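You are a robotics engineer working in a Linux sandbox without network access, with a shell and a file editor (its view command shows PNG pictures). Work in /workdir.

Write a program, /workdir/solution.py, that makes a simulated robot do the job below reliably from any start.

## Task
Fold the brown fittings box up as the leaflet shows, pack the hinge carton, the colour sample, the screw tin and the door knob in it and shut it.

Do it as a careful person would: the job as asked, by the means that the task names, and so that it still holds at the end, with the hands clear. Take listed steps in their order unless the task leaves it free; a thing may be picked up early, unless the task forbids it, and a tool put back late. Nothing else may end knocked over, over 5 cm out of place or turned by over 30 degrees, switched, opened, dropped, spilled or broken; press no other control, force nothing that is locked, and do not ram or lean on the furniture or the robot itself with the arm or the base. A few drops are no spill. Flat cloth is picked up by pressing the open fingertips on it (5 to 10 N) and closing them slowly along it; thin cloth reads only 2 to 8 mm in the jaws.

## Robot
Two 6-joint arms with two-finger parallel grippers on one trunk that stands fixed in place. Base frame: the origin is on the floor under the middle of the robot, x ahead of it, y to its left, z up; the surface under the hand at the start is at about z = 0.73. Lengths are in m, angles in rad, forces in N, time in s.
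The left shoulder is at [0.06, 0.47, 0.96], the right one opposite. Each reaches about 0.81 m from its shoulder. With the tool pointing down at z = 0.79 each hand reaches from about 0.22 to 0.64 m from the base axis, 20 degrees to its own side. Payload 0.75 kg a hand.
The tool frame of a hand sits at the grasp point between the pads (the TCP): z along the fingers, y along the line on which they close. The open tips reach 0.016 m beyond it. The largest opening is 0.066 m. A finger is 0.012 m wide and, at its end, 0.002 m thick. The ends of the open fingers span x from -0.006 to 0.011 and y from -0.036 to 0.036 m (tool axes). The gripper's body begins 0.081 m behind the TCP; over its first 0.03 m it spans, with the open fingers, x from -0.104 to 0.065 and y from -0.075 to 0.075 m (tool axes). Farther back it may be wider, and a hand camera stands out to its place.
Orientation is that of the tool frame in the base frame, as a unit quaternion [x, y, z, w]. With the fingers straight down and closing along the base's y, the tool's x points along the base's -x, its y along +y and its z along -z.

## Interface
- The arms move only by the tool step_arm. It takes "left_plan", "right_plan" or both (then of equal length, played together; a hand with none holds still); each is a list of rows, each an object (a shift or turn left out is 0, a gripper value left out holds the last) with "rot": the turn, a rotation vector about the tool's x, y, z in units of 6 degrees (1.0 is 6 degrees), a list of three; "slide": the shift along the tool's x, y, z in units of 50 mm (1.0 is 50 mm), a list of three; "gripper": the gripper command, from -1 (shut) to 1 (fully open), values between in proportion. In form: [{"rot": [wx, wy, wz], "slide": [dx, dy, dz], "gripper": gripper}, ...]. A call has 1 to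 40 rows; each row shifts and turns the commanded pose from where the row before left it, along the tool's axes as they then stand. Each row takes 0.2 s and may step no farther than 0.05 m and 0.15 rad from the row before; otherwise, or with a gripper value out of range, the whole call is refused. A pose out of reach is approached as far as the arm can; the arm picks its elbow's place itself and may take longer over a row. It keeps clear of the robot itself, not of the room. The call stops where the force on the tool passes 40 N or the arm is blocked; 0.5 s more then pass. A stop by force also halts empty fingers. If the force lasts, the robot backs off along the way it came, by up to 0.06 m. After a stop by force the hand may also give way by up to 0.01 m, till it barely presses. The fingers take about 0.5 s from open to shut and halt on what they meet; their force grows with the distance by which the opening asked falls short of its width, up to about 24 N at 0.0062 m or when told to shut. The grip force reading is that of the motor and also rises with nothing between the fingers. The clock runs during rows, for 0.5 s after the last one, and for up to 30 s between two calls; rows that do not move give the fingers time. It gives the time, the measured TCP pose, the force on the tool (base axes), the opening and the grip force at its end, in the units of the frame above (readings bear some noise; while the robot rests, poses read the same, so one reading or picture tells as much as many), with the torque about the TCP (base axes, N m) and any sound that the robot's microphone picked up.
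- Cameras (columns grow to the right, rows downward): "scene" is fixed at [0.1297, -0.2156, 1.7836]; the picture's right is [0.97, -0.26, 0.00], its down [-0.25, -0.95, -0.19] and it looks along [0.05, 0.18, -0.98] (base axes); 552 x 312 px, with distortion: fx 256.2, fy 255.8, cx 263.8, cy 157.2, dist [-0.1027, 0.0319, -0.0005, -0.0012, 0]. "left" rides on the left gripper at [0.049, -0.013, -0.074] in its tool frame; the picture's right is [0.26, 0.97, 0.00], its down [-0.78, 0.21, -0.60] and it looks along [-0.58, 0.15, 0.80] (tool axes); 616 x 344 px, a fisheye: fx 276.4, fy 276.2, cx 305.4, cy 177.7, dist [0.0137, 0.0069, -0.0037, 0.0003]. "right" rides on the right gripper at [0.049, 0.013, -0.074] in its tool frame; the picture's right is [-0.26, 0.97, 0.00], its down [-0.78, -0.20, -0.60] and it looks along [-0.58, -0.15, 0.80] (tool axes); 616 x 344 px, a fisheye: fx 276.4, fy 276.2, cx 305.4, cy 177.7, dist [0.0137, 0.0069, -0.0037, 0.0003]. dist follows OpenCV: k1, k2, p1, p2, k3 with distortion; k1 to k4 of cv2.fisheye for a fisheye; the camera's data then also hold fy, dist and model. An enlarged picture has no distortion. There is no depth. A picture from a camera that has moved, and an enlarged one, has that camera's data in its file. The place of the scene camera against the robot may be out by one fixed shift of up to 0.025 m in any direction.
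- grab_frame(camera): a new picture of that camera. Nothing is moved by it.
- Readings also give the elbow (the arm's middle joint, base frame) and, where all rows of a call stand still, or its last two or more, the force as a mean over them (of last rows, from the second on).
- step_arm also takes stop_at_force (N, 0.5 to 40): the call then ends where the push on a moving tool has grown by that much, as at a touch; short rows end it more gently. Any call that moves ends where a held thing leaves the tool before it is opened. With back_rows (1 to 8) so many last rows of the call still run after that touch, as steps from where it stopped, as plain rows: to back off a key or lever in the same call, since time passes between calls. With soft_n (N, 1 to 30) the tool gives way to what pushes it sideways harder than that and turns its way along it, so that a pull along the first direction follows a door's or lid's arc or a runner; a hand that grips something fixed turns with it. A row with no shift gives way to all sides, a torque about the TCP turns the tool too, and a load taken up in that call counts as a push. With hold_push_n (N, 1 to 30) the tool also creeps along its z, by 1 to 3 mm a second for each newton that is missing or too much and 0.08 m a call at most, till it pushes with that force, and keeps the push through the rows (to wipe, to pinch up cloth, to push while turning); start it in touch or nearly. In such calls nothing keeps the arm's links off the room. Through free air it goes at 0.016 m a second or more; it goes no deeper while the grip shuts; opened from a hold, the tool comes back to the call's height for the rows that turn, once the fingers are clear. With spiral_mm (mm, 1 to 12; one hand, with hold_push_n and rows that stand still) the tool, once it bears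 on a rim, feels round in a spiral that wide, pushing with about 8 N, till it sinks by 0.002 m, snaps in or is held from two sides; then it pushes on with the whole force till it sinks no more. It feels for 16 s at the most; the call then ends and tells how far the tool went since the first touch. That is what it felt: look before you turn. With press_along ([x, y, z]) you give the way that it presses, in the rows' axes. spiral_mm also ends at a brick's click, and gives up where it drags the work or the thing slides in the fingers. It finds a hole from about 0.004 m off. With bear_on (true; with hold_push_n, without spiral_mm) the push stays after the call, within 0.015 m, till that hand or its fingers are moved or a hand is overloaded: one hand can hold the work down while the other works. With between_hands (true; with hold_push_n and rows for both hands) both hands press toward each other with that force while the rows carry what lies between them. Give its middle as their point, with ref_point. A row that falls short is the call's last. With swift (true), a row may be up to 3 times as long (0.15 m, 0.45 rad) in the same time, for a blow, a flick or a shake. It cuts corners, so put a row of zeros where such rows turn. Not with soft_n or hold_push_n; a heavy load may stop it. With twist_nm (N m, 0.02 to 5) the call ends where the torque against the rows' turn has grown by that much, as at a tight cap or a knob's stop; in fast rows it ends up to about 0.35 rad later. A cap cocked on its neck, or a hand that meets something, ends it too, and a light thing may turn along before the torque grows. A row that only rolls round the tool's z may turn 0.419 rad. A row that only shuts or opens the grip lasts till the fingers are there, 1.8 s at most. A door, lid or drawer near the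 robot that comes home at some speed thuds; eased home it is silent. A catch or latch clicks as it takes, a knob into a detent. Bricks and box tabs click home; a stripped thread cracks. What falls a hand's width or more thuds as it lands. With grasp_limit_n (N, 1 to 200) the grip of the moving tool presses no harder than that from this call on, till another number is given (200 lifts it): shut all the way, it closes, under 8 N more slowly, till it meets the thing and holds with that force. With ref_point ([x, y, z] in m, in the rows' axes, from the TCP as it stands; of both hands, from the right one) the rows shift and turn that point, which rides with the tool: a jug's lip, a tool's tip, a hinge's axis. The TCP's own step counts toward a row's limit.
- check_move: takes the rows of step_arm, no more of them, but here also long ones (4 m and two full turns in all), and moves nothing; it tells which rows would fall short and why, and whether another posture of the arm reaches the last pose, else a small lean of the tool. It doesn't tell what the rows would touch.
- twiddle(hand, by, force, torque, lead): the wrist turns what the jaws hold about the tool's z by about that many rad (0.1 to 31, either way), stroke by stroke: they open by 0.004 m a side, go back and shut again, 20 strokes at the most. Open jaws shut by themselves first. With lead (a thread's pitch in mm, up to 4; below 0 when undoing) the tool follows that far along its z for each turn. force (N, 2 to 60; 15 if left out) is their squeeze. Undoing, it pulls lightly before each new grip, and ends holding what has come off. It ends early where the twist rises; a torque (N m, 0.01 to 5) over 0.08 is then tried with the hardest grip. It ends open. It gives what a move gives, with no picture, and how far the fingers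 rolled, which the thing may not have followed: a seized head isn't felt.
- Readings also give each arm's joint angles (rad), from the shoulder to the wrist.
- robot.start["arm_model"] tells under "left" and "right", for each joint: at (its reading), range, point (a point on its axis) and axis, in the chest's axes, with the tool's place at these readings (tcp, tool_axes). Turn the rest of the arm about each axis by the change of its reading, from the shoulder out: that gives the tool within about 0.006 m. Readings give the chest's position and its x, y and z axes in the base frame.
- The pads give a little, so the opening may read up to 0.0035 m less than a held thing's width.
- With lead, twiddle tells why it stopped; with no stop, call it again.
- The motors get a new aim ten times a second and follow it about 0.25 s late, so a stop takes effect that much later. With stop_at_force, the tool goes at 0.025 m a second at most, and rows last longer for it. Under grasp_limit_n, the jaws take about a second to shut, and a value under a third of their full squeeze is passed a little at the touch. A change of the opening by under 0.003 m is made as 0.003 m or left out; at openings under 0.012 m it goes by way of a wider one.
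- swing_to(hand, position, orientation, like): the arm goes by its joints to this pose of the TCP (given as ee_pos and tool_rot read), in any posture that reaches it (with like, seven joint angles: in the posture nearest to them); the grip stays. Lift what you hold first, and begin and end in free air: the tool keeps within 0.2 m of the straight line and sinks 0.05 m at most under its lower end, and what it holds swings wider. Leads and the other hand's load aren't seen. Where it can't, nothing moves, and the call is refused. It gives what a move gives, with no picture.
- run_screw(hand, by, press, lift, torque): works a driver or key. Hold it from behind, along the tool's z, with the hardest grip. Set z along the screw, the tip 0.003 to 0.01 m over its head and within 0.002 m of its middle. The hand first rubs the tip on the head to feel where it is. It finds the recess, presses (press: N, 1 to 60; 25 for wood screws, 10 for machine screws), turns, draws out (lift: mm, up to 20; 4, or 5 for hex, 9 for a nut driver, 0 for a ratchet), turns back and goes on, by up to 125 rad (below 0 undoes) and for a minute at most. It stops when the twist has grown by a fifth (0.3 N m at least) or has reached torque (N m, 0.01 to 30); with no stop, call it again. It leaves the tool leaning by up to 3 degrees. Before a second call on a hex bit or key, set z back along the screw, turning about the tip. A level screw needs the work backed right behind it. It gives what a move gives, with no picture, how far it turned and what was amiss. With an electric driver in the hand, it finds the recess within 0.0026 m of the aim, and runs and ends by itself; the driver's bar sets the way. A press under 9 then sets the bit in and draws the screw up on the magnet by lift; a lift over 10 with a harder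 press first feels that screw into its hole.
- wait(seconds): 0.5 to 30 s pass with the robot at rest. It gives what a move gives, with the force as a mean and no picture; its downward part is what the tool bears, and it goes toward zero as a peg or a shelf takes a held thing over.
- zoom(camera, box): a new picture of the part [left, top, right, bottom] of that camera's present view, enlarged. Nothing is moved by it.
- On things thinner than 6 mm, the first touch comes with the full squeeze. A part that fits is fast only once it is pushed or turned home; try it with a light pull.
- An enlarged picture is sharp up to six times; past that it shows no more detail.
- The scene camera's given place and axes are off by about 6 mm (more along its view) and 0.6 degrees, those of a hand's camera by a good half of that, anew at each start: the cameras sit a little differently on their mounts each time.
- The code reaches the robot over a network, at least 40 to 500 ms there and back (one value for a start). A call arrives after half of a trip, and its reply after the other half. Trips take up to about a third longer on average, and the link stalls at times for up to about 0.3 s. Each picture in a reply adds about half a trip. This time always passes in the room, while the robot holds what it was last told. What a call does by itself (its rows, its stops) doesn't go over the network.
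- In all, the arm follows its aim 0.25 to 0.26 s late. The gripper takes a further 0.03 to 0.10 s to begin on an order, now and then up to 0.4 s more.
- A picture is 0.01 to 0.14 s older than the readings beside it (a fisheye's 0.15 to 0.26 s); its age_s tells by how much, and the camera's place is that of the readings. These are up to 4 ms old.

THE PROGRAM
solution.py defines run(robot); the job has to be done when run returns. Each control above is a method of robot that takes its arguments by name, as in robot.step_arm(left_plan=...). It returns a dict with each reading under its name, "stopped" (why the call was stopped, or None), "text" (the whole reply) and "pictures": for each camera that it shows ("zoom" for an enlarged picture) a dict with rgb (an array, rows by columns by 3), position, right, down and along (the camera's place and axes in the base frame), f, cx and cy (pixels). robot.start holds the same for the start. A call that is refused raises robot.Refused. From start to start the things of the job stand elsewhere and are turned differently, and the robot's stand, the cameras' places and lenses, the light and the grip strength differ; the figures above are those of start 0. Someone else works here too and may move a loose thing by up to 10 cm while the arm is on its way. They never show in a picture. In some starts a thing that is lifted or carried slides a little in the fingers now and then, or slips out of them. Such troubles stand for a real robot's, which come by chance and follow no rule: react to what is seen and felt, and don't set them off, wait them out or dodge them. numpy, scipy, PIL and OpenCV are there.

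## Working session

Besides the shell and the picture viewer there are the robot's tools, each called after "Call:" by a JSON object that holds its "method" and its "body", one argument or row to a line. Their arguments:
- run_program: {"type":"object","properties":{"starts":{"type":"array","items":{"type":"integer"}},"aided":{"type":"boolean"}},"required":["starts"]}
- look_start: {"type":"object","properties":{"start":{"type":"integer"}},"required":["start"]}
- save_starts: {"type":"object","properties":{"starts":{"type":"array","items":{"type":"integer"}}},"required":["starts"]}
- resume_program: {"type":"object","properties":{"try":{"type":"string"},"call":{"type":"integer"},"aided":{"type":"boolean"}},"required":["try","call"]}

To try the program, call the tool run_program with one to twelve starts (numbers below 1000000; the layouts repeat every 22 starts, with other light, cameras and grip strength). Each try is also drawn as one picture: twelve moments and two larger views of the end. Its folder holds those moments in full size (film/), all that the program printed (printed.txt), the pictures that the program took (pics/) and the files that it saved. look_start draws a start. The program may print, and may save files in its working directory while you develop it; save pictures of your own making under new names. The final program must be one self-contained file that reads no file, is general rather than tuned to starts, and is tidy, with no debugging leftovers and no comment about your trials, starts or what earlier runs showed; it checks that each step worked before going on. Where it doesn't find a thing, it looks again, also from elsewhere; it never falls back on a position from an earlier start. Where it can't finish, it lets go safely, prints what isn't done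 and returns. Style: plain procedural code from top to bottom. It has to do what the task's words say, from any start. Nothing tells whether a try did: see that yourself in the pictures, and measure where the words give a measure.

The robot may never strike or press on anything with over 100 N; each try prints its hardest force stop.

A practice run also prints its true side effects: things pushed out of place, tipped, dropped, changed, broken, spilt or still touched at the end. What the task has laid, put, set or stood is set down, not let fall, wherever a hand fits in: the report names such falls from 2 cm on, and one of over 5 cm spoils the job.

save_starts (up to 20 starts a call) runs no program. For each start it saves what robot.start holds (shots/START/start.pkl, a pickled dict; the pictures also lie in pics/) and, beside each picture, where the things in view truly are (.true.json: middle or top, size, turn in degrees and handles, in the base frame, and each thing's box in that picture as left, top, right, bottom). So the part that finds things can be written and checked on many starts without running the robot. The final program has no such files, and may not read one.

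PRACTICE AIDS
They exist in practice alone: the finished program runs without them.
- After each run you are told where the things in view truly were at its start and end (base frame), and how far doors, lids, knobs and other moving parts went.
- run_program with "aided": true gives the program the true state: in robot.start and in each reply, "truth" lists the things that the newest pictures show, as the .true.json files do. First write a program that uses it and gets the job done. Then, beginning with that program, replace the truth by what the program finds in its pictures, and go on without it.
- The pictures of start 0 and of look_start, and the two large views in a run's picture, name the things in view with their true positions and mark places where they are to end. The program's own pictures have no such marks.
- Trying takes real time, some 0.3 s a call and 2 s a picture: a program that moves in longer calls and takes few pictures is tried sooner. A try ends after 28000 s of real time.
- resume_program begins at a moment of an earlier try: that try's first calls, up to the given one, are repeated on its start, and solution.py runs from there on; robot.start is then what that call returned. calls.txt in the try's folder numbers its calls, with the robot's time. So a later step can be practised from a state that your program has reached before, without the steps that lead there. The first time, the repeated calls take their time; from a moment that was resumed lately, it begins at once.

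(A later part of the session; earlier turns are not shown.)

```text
truly, at the end (base frame, m): brown fittings box middle [0.395, 0.038, 0.731], turned 180.0 degrees; brown fittings box wall top middle [0.396, 0.121, 0.783], turned to 85.4 degrees (shut 90.0, open 0.0); brown fittings box back wall middle [0.395, -0.05, 0.757], turned to 87.6 degrees (shut 90.0, open 0.0); brown fittings box front wall middle [0.396, 0.125, 0.757], turned to 89.5 degrees (shut 90.0, open 0.0); brown fittings box inner wall middle [0.396, 0.118, 0.758], turned to 93.8 degrees (shut 90.0, open 0.0); brown fittings box lid flap middle [0.396, 0.113, 0.758], turned to 86.1 degrees (shut 90.0, open 0.0); brown fittings box lid middle [0.395, 0.031, 0.781], turned to 93.7 degrees (shut 90.0, open 0.0); brown fittings box right lid wing middle [0.31, 0.034, 0.761], turned to 94.4 degrees (shut 90.0, open 0.0); brown fittings box right side middle [0.304, 0.038, 0.757], turned to 89.6 degrees (shut 90.0, open 0.0); brown fittings box left lid wing middle [0.481, 0.033, 0.761], turned to 92.3 degrees (shut 90.0, open 0.0); brown fittings box left side middle [0.487, 0.037, 0.757], turned to 90.5 degrees (shut 90.0, open 0.0); leaflet middle [0.747, -0.094, 0.863], turned -80.0 degrees
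truly, parts that move: brown fittings box right back ear turns from 90 (shut) to 0 (open) degrees: 0 at the start, -47.8 to 149.1 on the way, 89.4 at the end; brown fittings box right lid wing turns from 90 (shut) to 0 (open) degrees: 0 at the start, 0 to 164.8 on the way, 94.4 at the end; brown fittings box back wall turns from 90 (shut) to 0 (open) degrees: -0 at the start, -0.8 to 90.5 on the way, 87.6 at the end; brown fittings box right front ear turns from 90 (shut) to 0 (open) degrees: -0 at the start, -47.8 to 150.7 on the way, 89.6 at the end; brown fittings box lid turns from 90 (shut) to 0 (open) degrees: 0 at the start, -8.2 to 93.7 on the way, 93.7 at the end; brown fittings box right side turns from 90 (shut) to 0 (open) degrees: 0 at the start, 0 to 151.5 on the way, 89.6 at the end; brown fittings box inner wall turns from 90 (shut) to 0 (open) degrees: -0 at the start, -0 to 108.8 on the way, 93.8 at the end; brown fittings box wall top turns from 90 (shut) to 0 (open) degrees: -0 at the start, -0 to 97.7 on the way, 85.4 at the end

start 204: the program ran to its end; ended at 1212 s after 553 calls; force stops 0; side effects: none; picture: runs/100_start204/film.png
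truly, at the start (base frame, m): brown fittings box middle [0.47, -0.011, 0.731], turned 13.0 degrees; hinge carton middle [0.512, -0.386, 0.741], turned 114.0 degrees; brown fittings box inside top [0.469, -0.01, 0.733], turned 13.0 degrees; colour sample middle [0.38, -0.342, 0.739], turned -96.0 degrees; screw tin middle [0.292, 0.396, 0.74], turned -64.0 degrees; door knob middle [0.388, 0.434, 0.741], turned 66.0 degrees; brown fittings box left front ear middle [0.381, -0.148, 0.731], turned to -0.0 degrees (shut 90.0, open 0.0); brown fittings box wall top middle [0.502, -0.149, 0.731], turned to -0.0 degrees (shut 90.0, open 0.0); brown fittings box inner wall middle [0.508, -0.177, 0.731], turned to -0.0 degrees (shut 90.0, open 0.0); brown fittings box front wall middle [0.495, -0.121, 0.731], turned to -0.0 degrees (shut 90.0, open 0.0); brown fittings box left back ear middle [0.33, 0.071, 0.731], turned to 0.0 degrees (shut 90.0, open 0.0); brown fittings box left side middle [0.356, -0.038, 0.731], turned to 0.0 degrees (shut 90.0, open 0.0); brown fittings box left lid wing middle [0.315, 0.181, 0.731], turned to 0.0 degrees (shut 90.0, open 0.0); brown fittings box back wall middle [0.444, 0.098, 0.731], turned to -0.0 degrees (shut 90.0, open 0.0); brown fittings box lid middle [0.42, 0.202, 0.731], turned to 0.0 degrees (shut 90.0, open 0.0); brown fittings box lid flap middle [0.397, 0.302, 0.731], turned to 0.0 degrees (shut 90.0, open 0.0)
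truly, at the end (base frame, m): brown fittings box middle [0.393, -0.055, 0.731], turned -1.0 degrees; brown fittings box inside top [0.393, -0.053, 0.733], turned -1.0 degrees; brown fittings box wall top middle [0.391, -0.138, 0.783], turned to 82.8 degrees (shut 90.0, open 0.0); brown fittings box back wall middle [0.394, 0.033, 0.757], turned to 87.7 degrees (shut 90.0, open 0.0); brown fittings box front wall middle [0.391, -0.142, 0.757], turned to 89.5 degrees (shut 90.0, open 0.0); brown fittings box inner wall middle [0.391, -0.135, 0.758], turned to 96.4 degrees (shut 90.0, open 0.0); brown fittings box lid flap middle [0.391, -0.13, 0.755], turned to 85.1 degrees (shut 90.0, open 0.0); brown fittings box lid middle [0.393, -0.048, 0.779], turned to 94.6 degrees (shut 90.0, open 0.0); brown fittings box left lid wing middle [0.306, -0.049, 0.759], turned to 91.1 degrees (shut 90.0, open 0.0); brown fittings box left side middle [0.301, -0.053, 0.757], turned to 90.0 degrees (shut 90.0, open 0.0); brown fittings box right lid wing middle [0.478, -0.052, 0.759], turned to 93.6 degrees (shut 90.0, open 0.0); brown fittings box right side middle [0.484, -0.057, 0.757], turned to 89.8 degrees (shut 90.0, open 0.0); concealed hinge middle [0.325, -0.615, 0.752], turned -90.0 degrees; hinge holder middle [0.383, -0.615, 0.742], turned -90.0 degrees; concealed hinge middle [0.445, -0.615, 0.752], turned -90.0 degrees; leaflet middle [0.734, -0.081, 0.863], turned -86.0 degrees
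truly, parts that move: brown fittings box left front ear turns from 90 (shut) to 0 (open) degrees: -0 at the start, -51.3 to 149.6 on the way, 89.6 at the end; brown fittings box wall top turns from 90 (shut) to 0 (open) degrees: -0 at the start, -0 to 97.7 on the way, 82.8 at the end; brown fittings box inner wall turns from 90 (shut) to 0 (open) degrees: -0 at the start, -0 to 110 on the way, 96.4 at the end; brown fittings box front wall turns from 90 (shut) to 0 (open) degrees: -0 at the start, -0 to 90.6 on the way, 89.5 at the end; brown fittings box left back ear turns from 90 (shut) to 0 (open) degrees: 0 at the start, -51.2 to 150 on the way, 89.5 at the end; brown fittings box left side turns from 90 (shut) to 0 (open) degrees: 0 at the start, 0 to 152.5 on the way, 90 at the end; brown fittings box left lid wing turns from 90 (shut) to 0 (open) degrees: 0 at the start, 0 to 157.3 on the way, 91.1 at the end; brown fittings box back wall turns from 90 (shut) to 0 (open) degrees: -0 at the start, -1 to 90.5 on the way, 87.7 at the end

start 205: the program ran to its end; ended at 1667 s after 750 calls; force stops 1, the hardest at 44 N; side effects: none; picture: runs/100_start205/film.png
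truly, at the start (base frame, m): brown fittings box middle [0.41, -0.045, 0.731], turned 163.0 degrees; hinge carton middle [0.6, -0.426, 0.741], turned 69.0 degrees; brown fittings box inside top [0.409, -0.047, 0.733], turned 163.0 degrees; colour sample middle [0.343, -0.493, 0.739], turned 145.0 degrees; screw tin middle [0.315, 0.197, 0.74], turned 130.0 degrees; door knob middle [0.363, 0.266, 0.741], turned 94.0 degrees; brown fittings box wall top middle [0.451, 0.09, 0.731], turned to -0.0 degrees (shut 90.0, open 0.0); brown fittings box inner wall middle [0.459, 0.117, 0.731], turned to -0.0 degrees (shut 90.0, open 0.0); brown fittings box right front ear middle [0.331, 0.096, 0.731], turned to -0.0 degrees (shut 90.0, open 0.0); brown fittings box front wall middle [0.443, 0.062, 0.731], turned to -0.0 degrees (shut 90.0, open 0.0); brown fittings box lid middle [0.346, -0.255, 0.731], turned to 0.0 degrees (shut 90.0, open 0.0); brown fittings box right side middle [0.298, -0.011, 0.731], turned to 0.0 degrees (shut 90.0, open 0.0); brown fittings box left front ear middle [0.555, 0.028, 0.731], turned to -0.0 degrees (shut 90.0, open 0.0); brown fittings box back wall middle [0.377, -0.153, 0.731], turned to -0.0 degrees (shut 90.0, open 0.0); brown fittings box right lid wing middle [0.243, -0.227, 0.731], turned to 0.0 degrees (shut 90.0, open 0.0); brown fittings box lid flap middle [0.316, -0.353, 0.731], turned to 0.0 degrees (shut 90.0, open 0.0)
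truly, at the end (base frame, m): brown fittings box middle [0.39, 0.053, 0.731], turned -177.0 degrees; brown fittings box inside top [0.39, 0.052, 0.733], turned -177.0 degrees; brown fittings box wall top middle [0.385, 0.137, 0.783], turned to 83.9 degrees (shut 90.0, open 0.0); brown fittings box front wall middle [0.385, 0.14, 0.757], turned to 89.5 degrees (shut 90.0, open 0.0); brown fittings box back wall middle [0.395, -0.034, 0.757], turned to 87.7 degrees (shut 90.0, open 0.0); brown fittings box inner wall middle [0.386, 0.133, 0.758], turned to 95.2 degrees (shut 90.0, open 0.0); brown fittings box right back ear middle [0.332, -0.033, 0.757], turned to 89.5 degrees (shut 90.0, open 0.0); brown fittings box lid flap middle [0.386, 0.128, 0.755], turned to 85.1 degrees (shut 90.0, open 0.0); brown fittings box lid middle [0.39, 0.046, 0.779], turned to 94.6 degrees (shut 90.0, open 0.0); brown fittings box right lid wing middle [0.304, 0.044, 0.759], turned to 91.4 degrees (shut 90.0, open 0.0); brown fittings box right side middle [0.299, 0.048, 0.757], turned to 90.0 degrees (shut 90.0, open 0.0); brown fittings box left lid wing middle [0.475, 0.053, 0.759], turned to 95.4 degrees (shut 90.0, open 0.0); brown fittings box left side middle [0.481, 0.058, 0.757], turned to 91.0 degrees (shut 90.0, open 0.0); leaflet middle [0.767, -0.076, 0.863], turned -105.0 degrees
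truly, parts that move: brown fittings box wall top turns from 90 (shut) to 0 (open) degrees: -0 at the start, -0 to 98 on the way, 83.9 at the end; brown fittings box inner wall turns from 90 (shut) to 0 (open) degrees: -0 at the start, -0 to 108.6 on the way, 95.2 at the end; brown fittings box right front ear turns from 90 (shut) to 0 (open) degrees: -0 at the start, -69.5 to 150.3 on the way, 89.6 at the end; brown fittings box front wall turns from 90 (shut) to 0 (open) degrees: -0 at the start, -0 to 90.5 on the way, 89.5 at the end; brown fittings box lid turns from 90 (shut) to 0 (open) degrees: 0 at the start, -7.8 to 94.6 on the way, 94.6 at the end; brown fittings box right side turns from 90 (shut) to 0 (open) degrees: 0 at the start, 0 to 158 on the way, 90 at the end; brown fittings box left front ear turns from 90 (shut) to 0 (open) degrees: -0 at the start, -63.9 to 150.8 on the way, 89.6 at the end; brown fittings box back wall turns from 90 (shut) to 0 (open) degrees: -0 at the start, -1.9 to 90.5 on the way, 87.7 at the end
an arm fell short of where it had to go; looking again
an arm fell short of where it had to go; looking again
a move was stopped: stopped in row 4 (right hand): the force on the tool passed its limit at 44 N (the readings are from after the stop); the commanded pose is now the measured one; looking again

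start 206: the program ran to its end; ended at 1250 s after 619 calls; force stops 0; side effects: none; picture: runs/100_start206/film.png
truly, at the start (base frame, m): brown fittings box middle [0.505, 0.005, 0.731], turned -177.0 degrees; hinge carton middle [0.43, -0.497, 0.741], turned 8.0 degrees; brown fittings box inside top [0.505, 0.003, 0.733], turned -177.0 degrees; colour sample middle [0.528, -0.403, 0.739], turned 163.0 degrees; screw tin middle [0.38, 0.349, 0.74], turned -87.0 degrees; door knob middle [0.278, 0.182, 0.741], turned -81.0 degrees; brown fittings box right front ear middle [0.383, 0.112, 0.731], turned to -0.0 degrees (shut 90.0, open 0.0); brown fittings box right lid wing middle [0.409, -0.223, 0.731], turned to 0.0 degrees (shut 90.0, open 0.0); brown fittings box right side middle [0.388, -0.001, 0.731], turned to 0.0 degrees (shut 90.0, open 0.0); brown fittings box right back ear middle [0.393, -0.112, 0.731], turned to 0.0 degrees (shut 90.0, open 0.0); brown fittings box front wall middle [0.5, 0.117, 0.731], turned to -0.0 degrees (shut 90.0, open 0.0); brown fittings box lid middle [0.515, -0.214, 0.731], turned to 0.0 degrees (shut 90.0, open 0.0); brown fittings box wall top middle [0.499, 0.146, 0.731], turned to -0.0 degrees (shut 90.0, open 0.0); brown fittings box back wall middle [0.51, -0.108, 0.731], turned to -0.0 degrees (shut 90.0, open 0.0); brown fittings box inner wall middle [0.497, 0.174, 0.731], turned to -0.0 degrees (shut 90.0, open 0.0); brown fittings box lid flap middle [0.52, -0.317, 0.731], turned to 0.0 degrees (shut 90.0, open 0.0)
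truly, at the end (base frame, m): brown fittings box middle [0.395, 0.042, 0.731], turned -179.0 degrees; brown fittings box inside top [0.395, 0.04, 0.733], turned -179.0 degrees; brown fittings box wall top middle [0.394, 0.125, 0.783], turned to 86.2 degrees (shut 90.0, open 0.0); brown fittings box front wall middle [0.394, 0.128, 0.757], turned to 89.5 degrees (shut 90.0, open 0.0); brown fittings box back wall middle [0.396, -0.046, 0.757], turned to 87.7 degrees (shut 90.0, open 0.0); brown fittings box inner wall middle [0.394, 0.121, 0.758], turned to 93.0 degrees (shut 90.0, open 0.0); brown fittings box right back ear middle [0.333, -0.043, 0.757], turned to 89.5 degrees (shut 90.0, open 0.0); brown fittings box lid flap middle [0.394, 0.117, 0.756], turned to 85.5 degrees (shut 90.0, open 0.0); brown fittings box lid middle [0.395, 0.034, 0.78], turned to 94.3 degrees (shut 90.0, open 0.0); brown fittings box right lid wing middle [0.311, 0.036, 0.76], turned to 99.0 degrees (shut 90.0, open 0.0); brown fittings box right side middle [0.304, 0.04, 0.757], turned to 89.8 degrees (shut 90.0, open 0.0); brown fittings box left lid wing middle [0.479, 0.038, 0.76], turned to 99.0 degrees (shut 90.0, open 0.0); brown fittings box left side middle [0.487, 0.043, 0.757], turned to 89.8 degrees (shut 90.0, open 0.0); leaflet middle [0.781, -0.053, 0.863], turned -94.0 degrees; concealed hinge middle [0.376, -0.615, 0.752], turned -90.0 degrees; hinge holder middle [0.433, -0.615, 0.742], turned -90.0 degrees
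truly, parts that move: brown fittings box right front ear turns from 90 (shut) to 0 (open) degrees: -0 at the start, -36.5 to 150.3 on the way, 89.6 at the end; brown fittings box right lid wing turns from 90 (shut) to 0 (open) degrees: 0 at the start, 0 to 168.6 on the way, 99 at the end; brown fittings box right side turns from 90 (shut) to 0 (open) degrees: 0 at the start, 0 to 148.8 on the way, 89.8 at the end; brown fittings box right back ear turns from 90 (shut) to 0 (open) degrees: 0 at the start, -36.4 to 149.4 on the way, 89.5 at the end; brown fittings box front wall turns from 90 (shut) to 0 (open) degrees: -0 at the start, -0 to 90.5 on the way, 89.5 at the end; brown fittings box lid turns from 90 (shut) to 0 (open) degrees: 0 at the start, -12.6 to 94.3 on the way, 94.3 at the end; brown fittings box wall top turns from 90 (shut) to 0 (open) degrees: -0 at the start, -0 to 97.6 on the way, 86.2 at the end; brown fittings box back wall turns from 90 (shut) to 0 (open) degrees: -0 at the start, -0.5 to 90.5 on the way, 87.7 at the end

start 207: the program ran to its end; ended at 1172 s after 499 calls; force stops 0; side effects: none; picture: runs/100_start207/film.png
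truly, at the start (base frame, m): brown fittings box middle [0.454, 0.074, 0.731], turned -175.0 degrees; hinge carton middle [0.514, -0.366, 0.741], turned 147.0 degrees; brown fittings box inside top [0.454, 0.072, 0.733], turned -175.0 degrees; colour sample middle [0.332, -0.374, 0.739], turned 44.0 degrees; screw tin middle [0.626, 0.204, 0.74], turned -38.0 degrees; door knob middle [0.569, 0.41, 0.741], turned 113.0 degrees; brown fittings box right front ear middle [0.328, 0.175, 0.731], turned to -0.0 degrees (shut 90.0, open 0.0); brown fittings box right side middle [0.338, 0.063, 0.731], turned to 0.0 degrees (shut 90.0, open 0.0); brown fittings box right back ear middle [0.348, -0.048, 0.731], turned to 0.0 degrees (shut 90.0, open 0.0); brown fittings box right lid wing middle [0.368, -0.158, 0.731], turned to 0.0 degrees (shut 90.0, open 0.0); brown fittings box front wall middle [0.444, 0.185, 0.731], turned to -0.0 degrees (shut 90.0, open 0.0); brown fittings box wall top middle [0.442, 0.214, 0.731], turned to -0.0 degrees (shut 90.0, open 0.0); brown fittings box inner wall middle [0.439, 0.243, 0.731], turned to -0.0 degrees (shut 90.0, open 0.0); brown fittings box back wall middle [0.464, -0.038, 0.731], turned to -0.0 degrees (shut 90.0, open 0.0); brown fittings box lid middle [0.474, -0.145, 0.731], turned to 0.0 degrees (shut 90.0, open 0.0); brown fittings box lid flap middle [0.483, -0.247, 0.731], turned to 0.0 degrees (shut 90.0, open 0.0)
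truly, at the end (base frame, m): brown fittings box middle [0.394, 0.045, 0.731], turned -178.0 degrees; brown fittings box wall top middle [0.391, 0.128, 0.783], turned to 86.2 degrees (shut 90.0, open 0.0); brown fittings box front wall middle [0.391, 0.131, 0.757], turned to 89.5 degrees (shut 90.0, open 0.0); brown fittings box back wall middle [0.397, -0.043, 0.757], turned to 87.7 degrees (shut 90.0, open 0.0); brown fittings box inner wall middle [0.391, 0.124, 0.758], turned to 93.0 degrees (shut 90.0, open 0.0); brown fittings box right front ear middle [0.329, 0.126, 0.757], turned to 89.6 degrees (shut 90.0, open 0.0); brown fittings box right back ear middle [0.334, -0.041, 0.757], turned to 89.5 degrees (shut 90.0, open 0.0); brown fittings box lid flap middle [0.391, 0.12, 0.755], turned to 85.2 degrees (shut 90.0, open 0.0); brown fittings box lid middle [0.394, 0.038, 0.779], turned to 94.6 degrees (shut 90.0, open 0.0); brown fittings box right lid wing middle [0.307, 0.037, 0.759], turned to 90.9 degrees (shut 90.0, open 0.0); brown fittings box right side middle [0.302, 0.042, 0.757], turned to 90.0 degrees (shut 90.0, open 0.0); brown fittings box left lid wing middle [0.478, 0.043, 0.759], turned to 99.3 degrees (shut 90.0, open 0.0); brown fittings box left side middle [0.485, 0.048, 0.757], turned to 90.0 degrees (shut 90.0, open 0.0); leaflet middle [0.758, -0.109, 0.863], turned -85.0 degrees; concealed hinge middle [0.376, -0.565, 0.752], turned -90.0 degrees; hinge holder middle [0.433, -0.565, 0.742], turned -90.0 degrees
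truly, parts that move: brown fittings box right front ear turns from 90 (shut) to 0 (open) degrees: -0 at the start, -60.5 to 150.4 on the way, 89.6 at the end; brown fittings box right side turns from 90 (shut) to 0 (open) degrees: 0 at the start, 0 to 155.3 on the way, 90 at the end; brown fittings box right back ear turns from 90 (shut) to 0 (open) degrees: 0 at the start, -60.4 to 150.4 on the way, 89.5 at the end; brown fittings box right lid wing turns from 90 (shut) to 0 (open) degrees: 0 at the start, 0 to 156.3 on the way, 90.9 at the end; brown fittings box front wall turns from 90 (shut) to 0 (open) degrees: -0 at the start, -0 to 90.5 on the way, 89.5 at the end; brown fittings box wall top turns from 90 (shut) to 0 (open) degrees: -0 at the start, -0 to 97.6 on the way, 86.2 at the end; brown fittings box inner wall turns from 90 (shut) to 0 (open) degrees: -0 at the start, -0 to 108.1 on the way, 93 at the end; brown fittings box back wall turns from 90 (shut) to 0 (open) degrees: -0 at the start, -1.3 to 90.5 on the way, 87.7 at the end

start 208: the program ran to its end; ended at 1226 s after 586 calls; force stops 0; side effects: none; picture: runs/100_start208/film.png
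truly, at the start (base frame, m): brown fittings box middle [0.417, 0.033, 0.731], turned -163.0 degrees; hinge carton middle [0.687, -0.239, 0.741], turned 166.0 degrees; brown fittings box inside top [0.418, 0.032, 0.733], turned -163.0 degrees; colour sample middle [0.361, -0.436, 0.739], turned -59.0 degrees; screw tin middle [0.398, 0.269, 0.74], turned 140.0 degrees; door knob middle [0.318, 0.394, 0.741], turned 170.0 degrees; brown fittings box right back ear middle [0.339, -0.108, 0.731], turned to 0.0 degrees (shut 90.0, open 0.0); brown fittings box right lid wing middle [0.382, -0.211, 0.731], turned to 0.0 degrees (shut 90.0, open 0.0); brown fittings box back wall middle [0.451, -0.074, 0.731], turned to -0.0 degrees (shut 90.0, open 0.0); brown fittings box lid middle [0.483, -0.176, 0.731], turned to 0.0 degrees (shut 90.0, open 0.0); brown fittings box right side middle [0.306, -0.002, 0.731], turned to 0.0 degrees (shut 90.0, open 0.0); brown fittings box lid flap middle [0.514, -0.274, 0.731], turned to 0.0 degrees (shut 90.0, open 0.0); brown fittings box left lid wing middle [0.586, -0.147, 0.731], turned to 0.0 degrees (shut 90.0, open 0.0); brown fittings box left back ear middle [0.562, -0.038, 0.731], turned to 0.0 degrees (shut 90.0, open 0.0); brown fittings box right front ear middle [0.272, 0.106, 0.731], turned to -0.0 degrees (shut 90.0, open 0.0); brown fittings box front wall middle [0.384, 0.141, 0.731], turned to -0.0 degrees (shut 90.0, open 0.0)
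truly, at the end (base frame, m): brown fittings box middle [0.394, 0.064, 0.731], turned -177.0 degrees; brown fittings box inside top [0.394, 0.062, 0.733], turned -177.0 degrees; brown fittings box wall top middle [0.389, 0.147, 0.783], turned to 86.0 degrees (shut 90.0, open 0.0); brown fittings box back wall middle [0.398, -0.024, 0.757], turned to 87.7 degrees (shut 90.0, open 0.0); brown fittings box front wall middle [0.389, 0.15, 0.757], turned to 89.5 degrees (shut 90.0, open 0.0); brown fittings box right back ear middle [0.335, -0.023, 0.757], turned to 89.5 degrees (shut 90.0, open 0.0); brown fittings box inner wall middle [0.389, 0.143, 0.758], turned to 93.2 degrees (shut 90.0, open 0.0); brown fittings box lid flap middle [0.39, 0.139, 0.755], turned to 85.1 degrees (shut 90.0, open 0.0); brown fittings box lid middle [0.394, 0.057, 0.779], turned to 94.6 degrees (shut 90.0, open 0.0); brown fittings box right lid wing middle [0.308, 0.055, 0.759], turned to 92.3 degrees (shut 90.0, open 0.0); brown fittings box right side middle [0.302, 0.059, 0.757], turned to 90.0 degrees (shut 90.0, open 0.0); brown fittings box left lid wing middle [0.481, 0.064, 0.759], turned to 90.7 degrees (shut 90.0, open 0.0); brown fittings box left side middle [0.485, 0.068, 0.757], turned to 89.8 degrees (shut 90.0, open 0.0); concealed hinge middle [0.375, -0.565, 0.752], turned -90.0 degrees; hinge holder middle [0.433, -0.565, 0.742], turned -90.0 degrees; concealed hinge middle [0.495, -0.565, 0.752], turned -90.0 degrees
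truly, parts that move: brown fittings box right back ear turns from 90 (shut) to 0 (open) degrees: 0 at the start, -51.8 to 150.5 on the way, 89.5 at the end; brown fittings box right lid wing turns from 90 (shut) to 0 (open) degrees: 0 at the start, -0.5 to 157.6 on the way, 92.3 at the end; brown fittings box back wall turns from 90 (shut) to 0 (open) degrees: -0 at the start, -0.8 to 90.5 on the way, 87.7 at the end; brown fittings box lid turns from 90 (shut) to 0 (open) degrees: 0 at the start, -10.5 to 94.6 on the way, 94.6 at the end; brown fittings box right side turns from 90 (shut) to 0 (open) degrees: 0 at the start, 0 to 152.6 on the way, 90 at the end; brown fittings box lid flap turns from 90 (shut) to 0 (open) degrees: 0 at the start, -18.8 to 112.7 on the way, 85.1 at the end; brown fittings box left lid wing turns from 90 (shut) to 0 (open) degrees: 0 at the start, 0 to 159.1 on the way, 90.7 at the end; brown fittings box left back ear turns from 90 (shut) to 0 (open) degrees: 0 at the start, -42.4 to 149.1 on the way, 89.5 at the end

start 209: the program ran to its end; ended at 1215 s after 577 calls; force stops 0; side effects: none; picture: runs/100_start209/film.png
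truly, at the start (base frame, m): brown fittings box middle [0.319, -0.029, 0.731], turned 179.0 degrees; hinge carton middle [0.384, -0.436, 0.741], turned -152.0 degrees; brown fittings box inside top [0.319, -0.031, 0.733], turned 179.0 degrees; colour sample middle [0.271, -0.468, 0.739], turned 53.0 degrees; screw tin middle [0.638, 0.087, 0.74], turned -122.0 degrees; door knob middle [0.301, 0.352, 0.741], turned -16.0 degrees; brown fittings box lid middle [0.316, -0.248, 0.731], turned to 0.0 degrees (shut 90.0, open 0.0); brown fittings box lid flap middle [0.315, -0.351, 0.731], turned to 0.0 degrees (shut 90.0, open 0.0); brown fittings box left lid wing middle [0.423, -0.253, 0.731], turned to 0.0 degrees (shut 90.0, open 0.0); brown fittings box right lid wing middle [0.21, -0.251, 0.731], turned to 0.0 degrees (shut 90.0, open 0.0); brown fittings box back wall middle [0.317, -0.141, 0.731], turned to -0.0 degrees (shut 90.0, open 0.0); brown fittings box left back ear middle [0.434, -0.142, 0.731], turned to 0.0 degrees (shut 90.0, open 0.0); brown fittings box front wall middle [0.32, 0.083, 0.731], turned to -0.0 degrees (shut 90.0, open 0.0); brown fittings box wall top middle [0.32, 0.112, 0.731], turned to -0.0 degrees (shut 90.0, open 0.0); brown fittings box right back ear middle [0.201, -0.14, 0.731], turned to 0.0 degrees (shut 90.0, open 0.0); brown fittings box right front ear middle [0.203, 0.085, 0.731], turned to -0.0 degrees (shut 90.0, open 0.0)
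truly, at the end (base frame, m): brown fittings box middle [0.397, 0.041, 0.731], turned -179.0 degrees; brown fittings box wall top middle [0.396, 0.124, 0.783], turned to 84.5 degrees (shut 90.0, open 0.0); brown fittings box front wall middle [0.396, 0.128, 0.757], turned to 89.5 degrees (shut 90.0, open 0.0); brown fittings box back wall middle [0.398, -0.047, 0.757], turned to 87.7 degrees (shut 90.0, open 0.0); brown fittings box inner wall middle [0.396, 0.121, 0.758], turned to 94.7 degrees (shut 90.0, open 0.0); brown fittings box right back ear middle [0.335, -0.043, 0.757], turned to 89.5 degrees (shut 90.0, open 0.0); brown fittings box lid flap middle [0.396, 0.116, 0.755], turned to 85.1 degrees (shut 90.0, open 0.0); brown fittings box lid middle [0.397, 0.034, 0.779], turned to 94.6 degrees (shut 90.0, open 0.0); brown fittings box right lid wing middle [0.313, 0.035, 0.759], turned to 98.2 degrees (shut 90.0, open 0.0); brown fittings box right side middle [0.305, 0.04, 0.757], turned to 89.8 degrees (shut 90.0, open 0.0); brown fittings box left lid wing middle [0.483, 0.037, 0.759], turned to 92.0 degrees (shut 90.0, open 0.0); brown fittings box left side middle [0.488, 0.042, 0.757], turned to 91.0 degrees (shut 90.0, open 0.0); leaflet middle [0.697, -0.199, 0.863], turned -81.0 degrees
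truly, parts that move: brown fittings box lid turns from 90 (shut) to 0 (open) degrees: 0 at the start, -9.3 to 94.6 on the way, 94.6 at the end; brown fittings box lid flap turns from 90 (shut) to 0 (open) degrees: 0 at the start, -19.3 to 119.9 on the way, 85.1 at the end; brown fittings box left lid wing turns from 90 (shut) to 0 (open) degrees: 0 at the start, 0 to 156.6 on the way, 92 at the end; brown fittings box right lid wing turns from 90 (shut) to 0 (open) degrees: 0 at the start, -0.1 to 165.1 on the way, 98.2 at the end; brown fittings box back wall turns from 90 (shut) to 0 (open) degrees: -0 at the start, -2.3 to 90.5 on the way, 87.7 at the end; brown fittings box left back ear turns from 90 (shut) to 0 (open) degrees: 0 at the start, -52.8 to 152.3 on the way, 89.5 at the end; brown fittings box front wall turns from 90 (shut) to 0 (open) degrees: -0 at the start, -0 to 90.5 on the way, 89.5 at the end; brown fittings box wall top turns from 90 (shut) to 0 (open) degrees: -0 at the start, -0 to 97.9 on the way, 84.5 at the end
```

View /workdir/runs/100_start205/film.png

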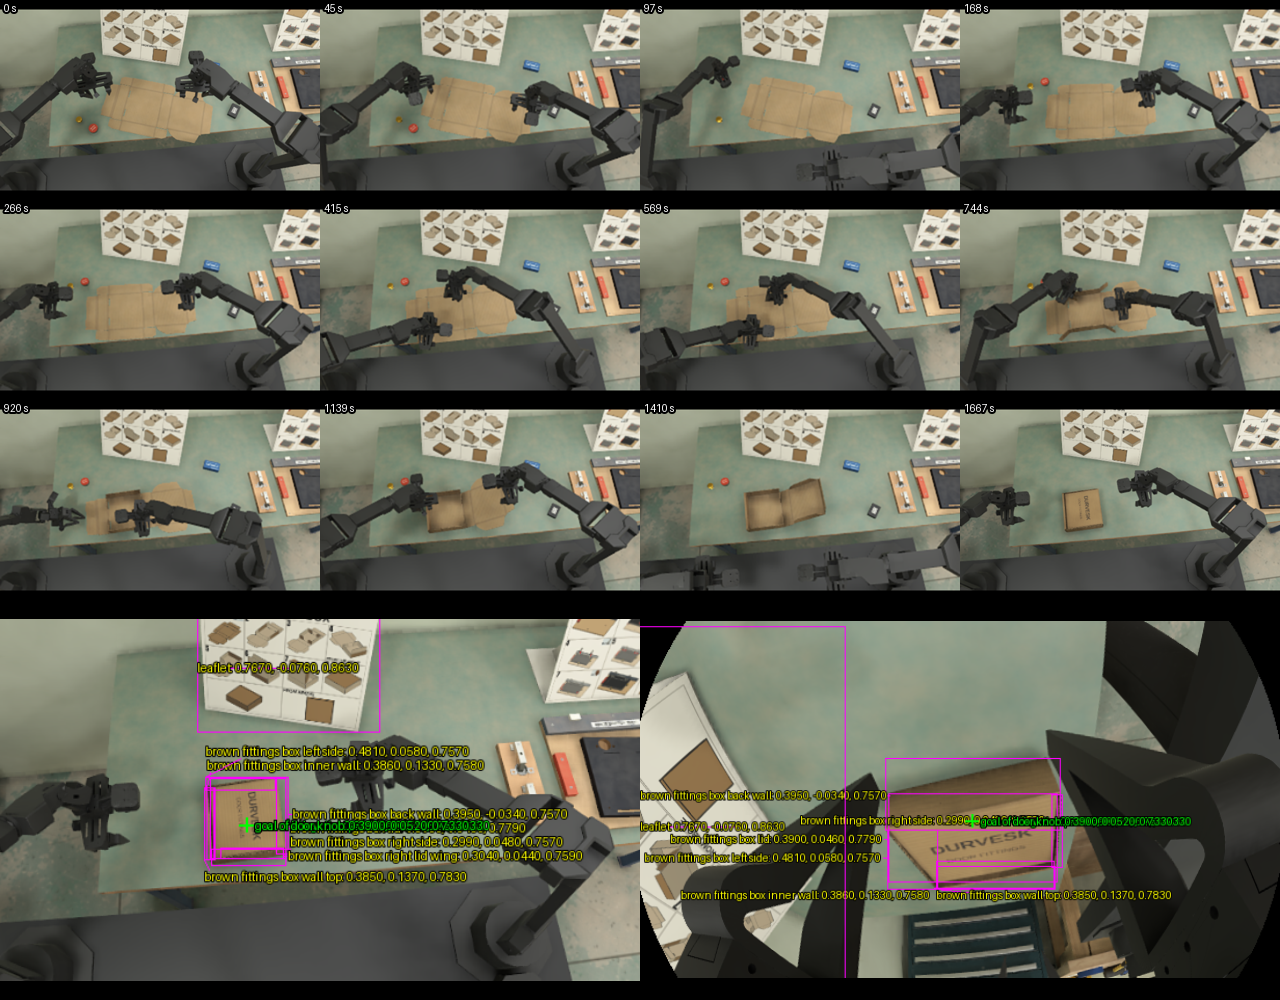

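```bash
cd /workdir && ls runs/100_start205 runs/100_start205/film && for d in runs/100_*; do echo $d; cat $d/printed.txt; done; grep -n "short\|stopped\|44 N" runs/100_start205/calls.txt | head -20; head -5 runs/100_start205/calls.txt
```

```text
runs/100_start205:
calls.txt
film
film.png
pics
printed.txt
solution.py

runs/100_start205/film:
00_0s.png
01_45s.png
02_97s.png
03_168s.png
04_266s.png
05_415s.png
06_569s.png
07_744s.png
08_920s.png
09_1139s.png
10_1410s.png
11_1667s.png
runs/100_start198
runs/100_start199
runs/100_start200
runs/100_start201
runs/100_start202
runs/100_start203
runs/100_start204
runs/100_start205
an arm fell short of where it had to go; looking again
an arm fell short of where it had to go; looking again
a move was stopped: stopped in row 4 (right hand): the force on the tool passed its limit at 44 N (the readings are from after the stop); the commanded pose is now the measured one; looking again
runs/100_start206
runs/100_start207
runs/100_start208
runs/100_start209
1 4.7 s step_arm
2 4.9 s zoom
3 6.7 s zoom
4 11.0 s step_arm
5 11.3 s grab_frame
```

```bash
cd /workdir && cat src/5_handle.py
```

```text
# ---------------------------------------------------------------- carrying things

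HAND_BLOCKS = np.array([[-120, -75, -145, 68, 75, -70], [-28, -63, -70, 28, 63, -35], [-15, -47, -35, 15, 47, 16]])
HANDS_ROOM = np.array([(-75, 350, 0), (-160, 60, 0), (-160, -60, 0), (160, -60, 0), (160, 60, 0), (110, 350, 0)])
FROM_ABOVE = {"position": WORK_MIDDLE + 1e6 * UP}


def work_place():
    """The box as it lies best for both hands."""
    sign = np.sign(sin(BOX["heading"]))
    return {**BOX, "centre": np.array([392, 36 * sign, TABLE]), "heading": 92 * sign}


def on_the_way(goal, share):
    return {**BOX, "centre": BOX["centre"] + share * (goal["centre"] - BOX["centre"]),
            "heading": BOX["heading"] + share * wrapped(goal["heading"] - BOX["heading"])}


def room_left(points):
    """How far points lie from the part of the table that the box and the hands will sweep."""
    goal = work_place()
    polygons = [outline for share in np.linspace(0, 1, 15) for outline in outlines(on_the_way(goal, share))]
    mask = shadow_mask(FROM_ABOVE, polygons + [from_box(HANDS_ROOM, goal)], WORK_MIDDLE, 700, 5)
    cells = np.clip(np.round((points - WORK_MIDDLE)[..., :2] / 5 + 140), 0, 280).astype(int)
    return 5 * cv2.distanceTransform(1 - mask, cv2.DIST_L2, 5)[cells[..., 1], cells[..., 0]]


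def half_size(name):
    return length(footprint(np.zeros(3), 0, ITEMS[name].size)).max()


def obstacles(name):
    """Points on the raised panels of the box and on the other things."""
    corners = [np.linspace(outline, np.roll(outline, 1, axis=0), 8).reshape(-1, 3) for outline in outlines(BOX)]
    points = np.vstack(corners + [footprint(*PLACES[thing]) for thing in PLACES if thing != name])
    return points[points[:, 2] > TABLE + 8]


def crowding(pose, points):
    """Grows from 0 as the open hand comes near any of the points or the table, or reaches beyond the work."""
    local = ((points - pose.p) @ pose.R)[:, None]
    outside = np.maximum(HAND_BLOCKS[:, :3] - local, local - HAND_BLOCKS[:, 3:]).max(2)
    body = HAND_CORNERS @ pose.R.T + pose.p
    return (max(0, 15 - outside.min(initial=15)) / 8 + max(0, TABLE + 35 - body[:, 2].min()) / 4
            + max(0, body[:, 0].max() - 650) / 40)


def grasp_pose(centre, heading, tilt, floor=TABLE):
    """Jaws round a thing, closing across the heading and leaning along it."""
    R = frame(level(heading) * sin(tilt) - UP * cos(tilt), level(heading))
    return Pose(np.array([*centre[:2], floor + 4 + 6 * (abs(sin(tilt)) + cos(tilt))]) - 10 * R[:, 2], R)


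def plan_carry(name, goal, goal_headings, floor, most_tilt):
    """The hand, its heading and tilt at the thing, and its pose at the goal that are least awkward."""
    centre, heading, size = PLACES[name]
    points, plans = obstacles(name), []
    for hand, tilt in itertools.product(HANDS, range(-most_tilt, most_tilt + 1, 5)):
        picks = {h: grasp_pose(centre, h, tilt) for h in heading + np.arange(0, 360, 20 if is_round(size) else 180)}
        costs = {h: awkwardness(hand, pose) + crowding(pose, points) + abs(inverse(hand, pose)[5]) / 20
                 for h, pose in picks.items()}
        best = min(costs, key=costs.get)
        for pose in (grasp_pose(goal, h, tilt, floor) for h in goal_headings):
            cost = awkwardness(hand, pose) + abs(inverse(hand, pose)[5]) / 20 + abs(tilt) / 50
            plans.append((costs[best] + cost + (floor == TABLE) * crowding(pose, points), hand, best, tilt, pose))
    return min(plans, key=lambda plan: plan[0])[1:]


def free_height(hand):
    """The height at which a hand passes over its end of the box."""
    names = carried_by("back wall") if end_of(hand) < 0 else ["far side", "near side", "inner wall"]
    return 45 + max(outline[:, 2].max() - TABLE for name, outline in zip(NAMES, outlines(BOX)) if name in names)


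def holds(hand, name):
    """Whether the jaws stand as wide as the thing. A round thing may be held any way up."""
    size = ITEMS[name].size
    return (10 if is_round(size) else size[1] - 7) < opening(hand) < size[1] + 5


def pick_up(name, hand, heading, tilt):
    """Comes down on the thing, looking on the way, and grips it. False if it has to be planned anew."""
    for distance in (110, 45):
        before = PLACES[name]
        pose = within_reach(hand, backed(grasp_pose(before.centre, heading, tilt), distance))._replace(width=OPEN)
        move({hand: route(hand, pose, max(100, free_height(hand))) if distance > 100 else [pose]}, still=2)
        if not spot_item(take(hand), name, before.centre, 130):
            raise RuntimeError(f"the {name} is not where it was")
        turned = wrapped(PLACES[name].heading - before.heading, 180)
        if length(PLACES[name].centre - before.centre) > 25 or abs(turned) > 15:
            return False
        heading += turned
    pose = within_reach(hand, grasp_pose(PLACES[name].centre, heading, tilt))
    move({hand: [backed(pose, 26)]}, pace=15, grasp_limit_n=ITEMS[name].force)
    settle(hand)
    move({hand: [pose]}, pace=7)
    grip(hand, 0, closing=OPEN, still=6)
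    if not holds(hand, name):
        raise RuntimeError(f"the {name} was missed")
    return True


def set_down(name, hand, pose):
    """Carries the thing to the pose, lets go of it there and looks whether it stays."""
    height = free_height(hand)
    way = route(hand, within_reach(hand, above(pose, 60)), height)
    for part in (way[:1], way[1:], [above(pose, 12)]):
        move({hand: part}, pace=25, carrying=True)
        if not holds(hand, name):
            raise RuntimeError(f"the {name} slipped out of the fingers")
    settle(hand)
    move({hand: [pose._replace(force=-2 * UP)]}, pace=4, still=1)
    grip(hand, min(OPEN, opening(hand) + 11), closing=5)
    move({hand: [above(pose, 60), within_reach(hand, backed(pose, 110))._replace(width=OPEN)]}, pace=20, still=2)
    goal = pose.p + 10 * pose.R[:, 2]
    if not spot_item(take(hand), name, goal, 30):
        raise RuntimeError(f"the {name} is not where it was put")


def bare_table(picture, grid):
    """Where in the grid the picture shows nothing but the table."""
    pixels = project(picture, grid)
    light, brown = sampled(picture["light"], pixels), sampled(picture["brown"], pixels)
    bare = (np.abs(brown - CAMERA[picture["camera"]]["table"]) < 0.08) & (light > 0) & ~behind_robot(picture, grid)
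    return bare & (np.abs(light - np.median(light[bare] if bare.any() else 0)) < 0.3)


def free_spot(name):
    """The nearest bare place for a thing that is within easy reach and out of the way of the work."""
    centre, size = PLACES[name].centre, half_size(name)
    others = [PLACES[thing].centre for thing in PLACES if thing != name]
    middle = np.array([450, 330 * np.sign(centre[1]), TABLE])
    grid = plane_grid(middle, 260, 5)
    stand_aside()
    bare = bare_table(zoom_on(middle[None], 260), grid) | bare_table(view_from_above(middle), grid)
    bare |= length(grid - centre) < size + 15
    disc = np.uint8(length(plane_grid(np.zeros(3), size + 15, 5)) < size + 15)
    known = [point[1] for point in (*others, centre, *np.vstack(outlines(BOX)))]
    x, y = grid[..., 0], grid[..., 1]
    shortfalls = (size + 25 - room_left(grid), size + 65 - np.min([length(grid - p) for p in others], axis=0),
                  np.hypot(x - 60, np.abs(y) - 470) - 570, 3 * (min(345, centre[0]) - x), x - 590,
                  y - max(320, *known), min(-420, *known) - y, 100 * (0.95 - mean_under(np.float32(bare), disc)))
    cost = np.maximum(0, shortfalls).sum(0) + length(grid - centre) / 30
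    return grid.reshape(-1, 3)[cost.argmin()]


def carry(name, hand, heading, tilt, pose):
    """Takes a thing to the pose and tells whether it did. If something is in the way there, it is put back."""
    if not pick_up(name, hand, heading, tilt):
        return False
    origin = aim(hand)
    try:
        set_down(name, hand, pose)
    except RuntimeError:
        if aim(hand).width == 0:
            PLACES[name] = PLACES[name]._replace(centre=actual(hand).p)
            if holds(hand, name):
                set_down(name, hand, origin)
        raise
    move({hand: [raised(hand, aim(hand), 100)]})
    return True


def park(name, goal):
    carry(name, *plan_carry(name, goal, range(0, 360, 30), TABLE, 45))


def let_go():
    """Eases off, opens both hands a little where they are and lifts them clear."""
    for distance in (50, 20, 0):
        with contextlib.suppress(RuntimeError):
            move({hand: [aim(hand)._replace(force=NO_FORCE), above(actual(hand), 2)] for hand in HANDS}, pace=6)
            widths = {hand: min(OPEN, opening(hand) + 12) for hand in HANDS}
            move({hand: [aim(hand)._replace(width=width)] for hand, width in widths.items()}, closing=6, still=2)
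            clear = {hand: within_reach(hand, backed(aim(hand), distance)) for hand in HANDS}
            return move({hand: [pose, raised(hand, pose, 120)] for hand, pose in clear.items()}, pace=15)


def recover(trouble):
    print(f"{trouble}; looking again")
    let_go()


def lay_flat(name):
    """Tips a thing that stands on its edge over, with shut fingertips against its top."""
    centre, heading, (_, thin, high) = PLACES[name]
    points, plans = obstacles(name), []
    for hand, push, facing in itertools.product(HANDS, (heading + 90, heading - 90), (heading, heading + 180)):
        R, landing = frame(-UP, level(facing)), centre + (thin + high) / 2 * level(push)
        way = [within_reach(hand, Pose(centre + ahead * level(push) + (high / 2 + rise) * UP, R, 0))
               for ahead, rise in ((-thin / 2 - 20, 1), (-thin / 2 - 4, 1), (thin / 2 + 12, 11))]
        cost = sum(awkwardness(hand, pose) + crowding(pose, points) for pose in way)
        cost += length(landing - WORK_MIDDLE) / 100 - length(points - landing).min(initial=60) / 8
        plans.append((cost, hand, way))
    _, hand, way = min(plans, key=lambda plan: plan[0])
    move({hand: route(hand, above(way[0], 50), max(110, free_height(hand)))}, grasp_limit_n=FULL_GRIP)
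    move({hand: way[:1]}, pace=15)
    settle(hand)
    move({hand: way[1:] + [above(way[-1], 20)]}, pace=5)


def retrieve(name):
    """Looks for a thing round the place where it was last known, then all over the table, and has it lie flat."""
    for _ in range(5):
        stand_aside()
        last = np.array([*PLACES[name].centre[:2], TABLE])
        scene = zoom_on(last[None], 200)
        if not any(spot_item(picture, name, last, 150, fallen=True) for picture in (view_from_above(last), scene)):
            survey([name])
        if PLACES[name].size == ITEMS[name].size:
            return stand_aside()
        lay_flat(name)
    raise RuntimeError(f"the {name} does not come to lie flat")


def clear_the_way():
    """Sets aside whatever lies where the box is to be folded, as far as there is a better place for it."""
    for name in list(ITEMS) * 4:
        room = room_left(PLACES[name].centre)
        if room < half_size(name) + 12 and room_left(goal := free_spot(name)) > room + 8:
            try:
                park(name, goal)
            except RuntimeError as trouble:
                recover(trouble)
                retrieve(name)


# ---------------------------------------------------------------- keeping the box in place

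def resting(hand):
    """Over the hand's end of the box, with its camera on it."""
    point = (-20, 235, 150) if end_of(hand) > 0 else (-20, -235, max(150, free_height(hand)))
    return at(point, upright(hand, 15), width=OPEN)


def rest(*hands):
    move({hand: route(hand, resting(hand), max(110, free_height(hand))) for hand in hands or HANDS}, still=2)


def inspect(*groups):
    """Looks at the box from above with the hands out of the way, and from its ends with the hands at rest."""
    stand_aside()
    scene = overview(25)
    rest()
    if not look(*groups, scene=scene):
        stand_aside()
        if not look(*groups, hands=()):
            raise RuntimeError("the box is not to be seen")
        rest()


def approach(poses):
    ways = {hand: route(hand, pose, max(100, free_height(hand))) for hand, pose in poses.items()}
    move(ways, still=2, grasp_limit_n=FULL_GRIP)


def come_close(poses):
    """Brings the hands to their poses and looks whether the box still lies where it did."""
    ends = 100 * V, -100 * V
    before = from_box(ends)
    approach(poses)
    seen = look()
    if not seen:
        inspect()
    if length(from_box(ends) - before).max() > 20:
        raise RuntimeError("the box has moved")
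    if not seen:
        approach(poses)


def out_of_place():
    goal = work_place()
    shift = goal["centre"] - BOX["centre"]
    play = 0.6 if is_tray() else 1
    return max(abs(shift[0] + 3) / 15, abs(shift[1]) / 22, abs(wrapped(goal["heading"] - BOX["heading"])) / 5) > play


def dragging(hand, goal, share, down=0, pull=0):
    """Shut fingertips on the base or the lid, so far along the box's way to the goal."""
    flat = 0, 40 if end_of(hand) > 0 else -215, CARD
    point, ahead = (from_box(flat, on_the_way(goal, share + t)) for t in (0, 0.01))
    pose = within_reach(hand, Pose(point + 16 * UP, natural(hand, point), 0, pull * unit(ahead - point) - down * UP))
    return pose._replace(p=pose.p + UP * 6 * length(pose.R[:2, 2]))


def drag_blank(goal):
    """Slides the box to the goal under the fingertips of both hands. The one with the longer way presses harder."""
    come_close({hand: above(dragging(hand, goal, 0), 70) for hand in HANDS})
    first = {hand: dragging(hand, goal, 0) for hand in HANDS}
    way = {hand: length(dragging(hand, goal, 1).p - pose.p) + 1 for hand, pose in first.items()}
    down = {hand: 4 + 10 * way[hand] / max(way.values()) for hand in HANDS}
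    move({hand: [above(pose, 10)] for hand, pose in first.items()})
    move({hand: [pose, pressing(pose, -down[hand] * UP)] for hand, pose in first.items()}, pace=4, still=1)
    shares = steps(0, 1, int(max(way.values()) / 7) + 3)
    move({hand: [dragging(hand, goal, share, down[hand], min(0.6 * down[hand], way[hand])) for share in shares]
          for hand in HANDS}, still=2)
    move({hand: [actual(hand)._replace(force=-2 * UP)] for hand in HANDS}, still=1)
    move({hand: [above(aim(hand), 12)] for hand in HANDS}, pace=6)
    BOX.update(centre=goal["centre"], heading=goal["heading"])
    inspect()
```

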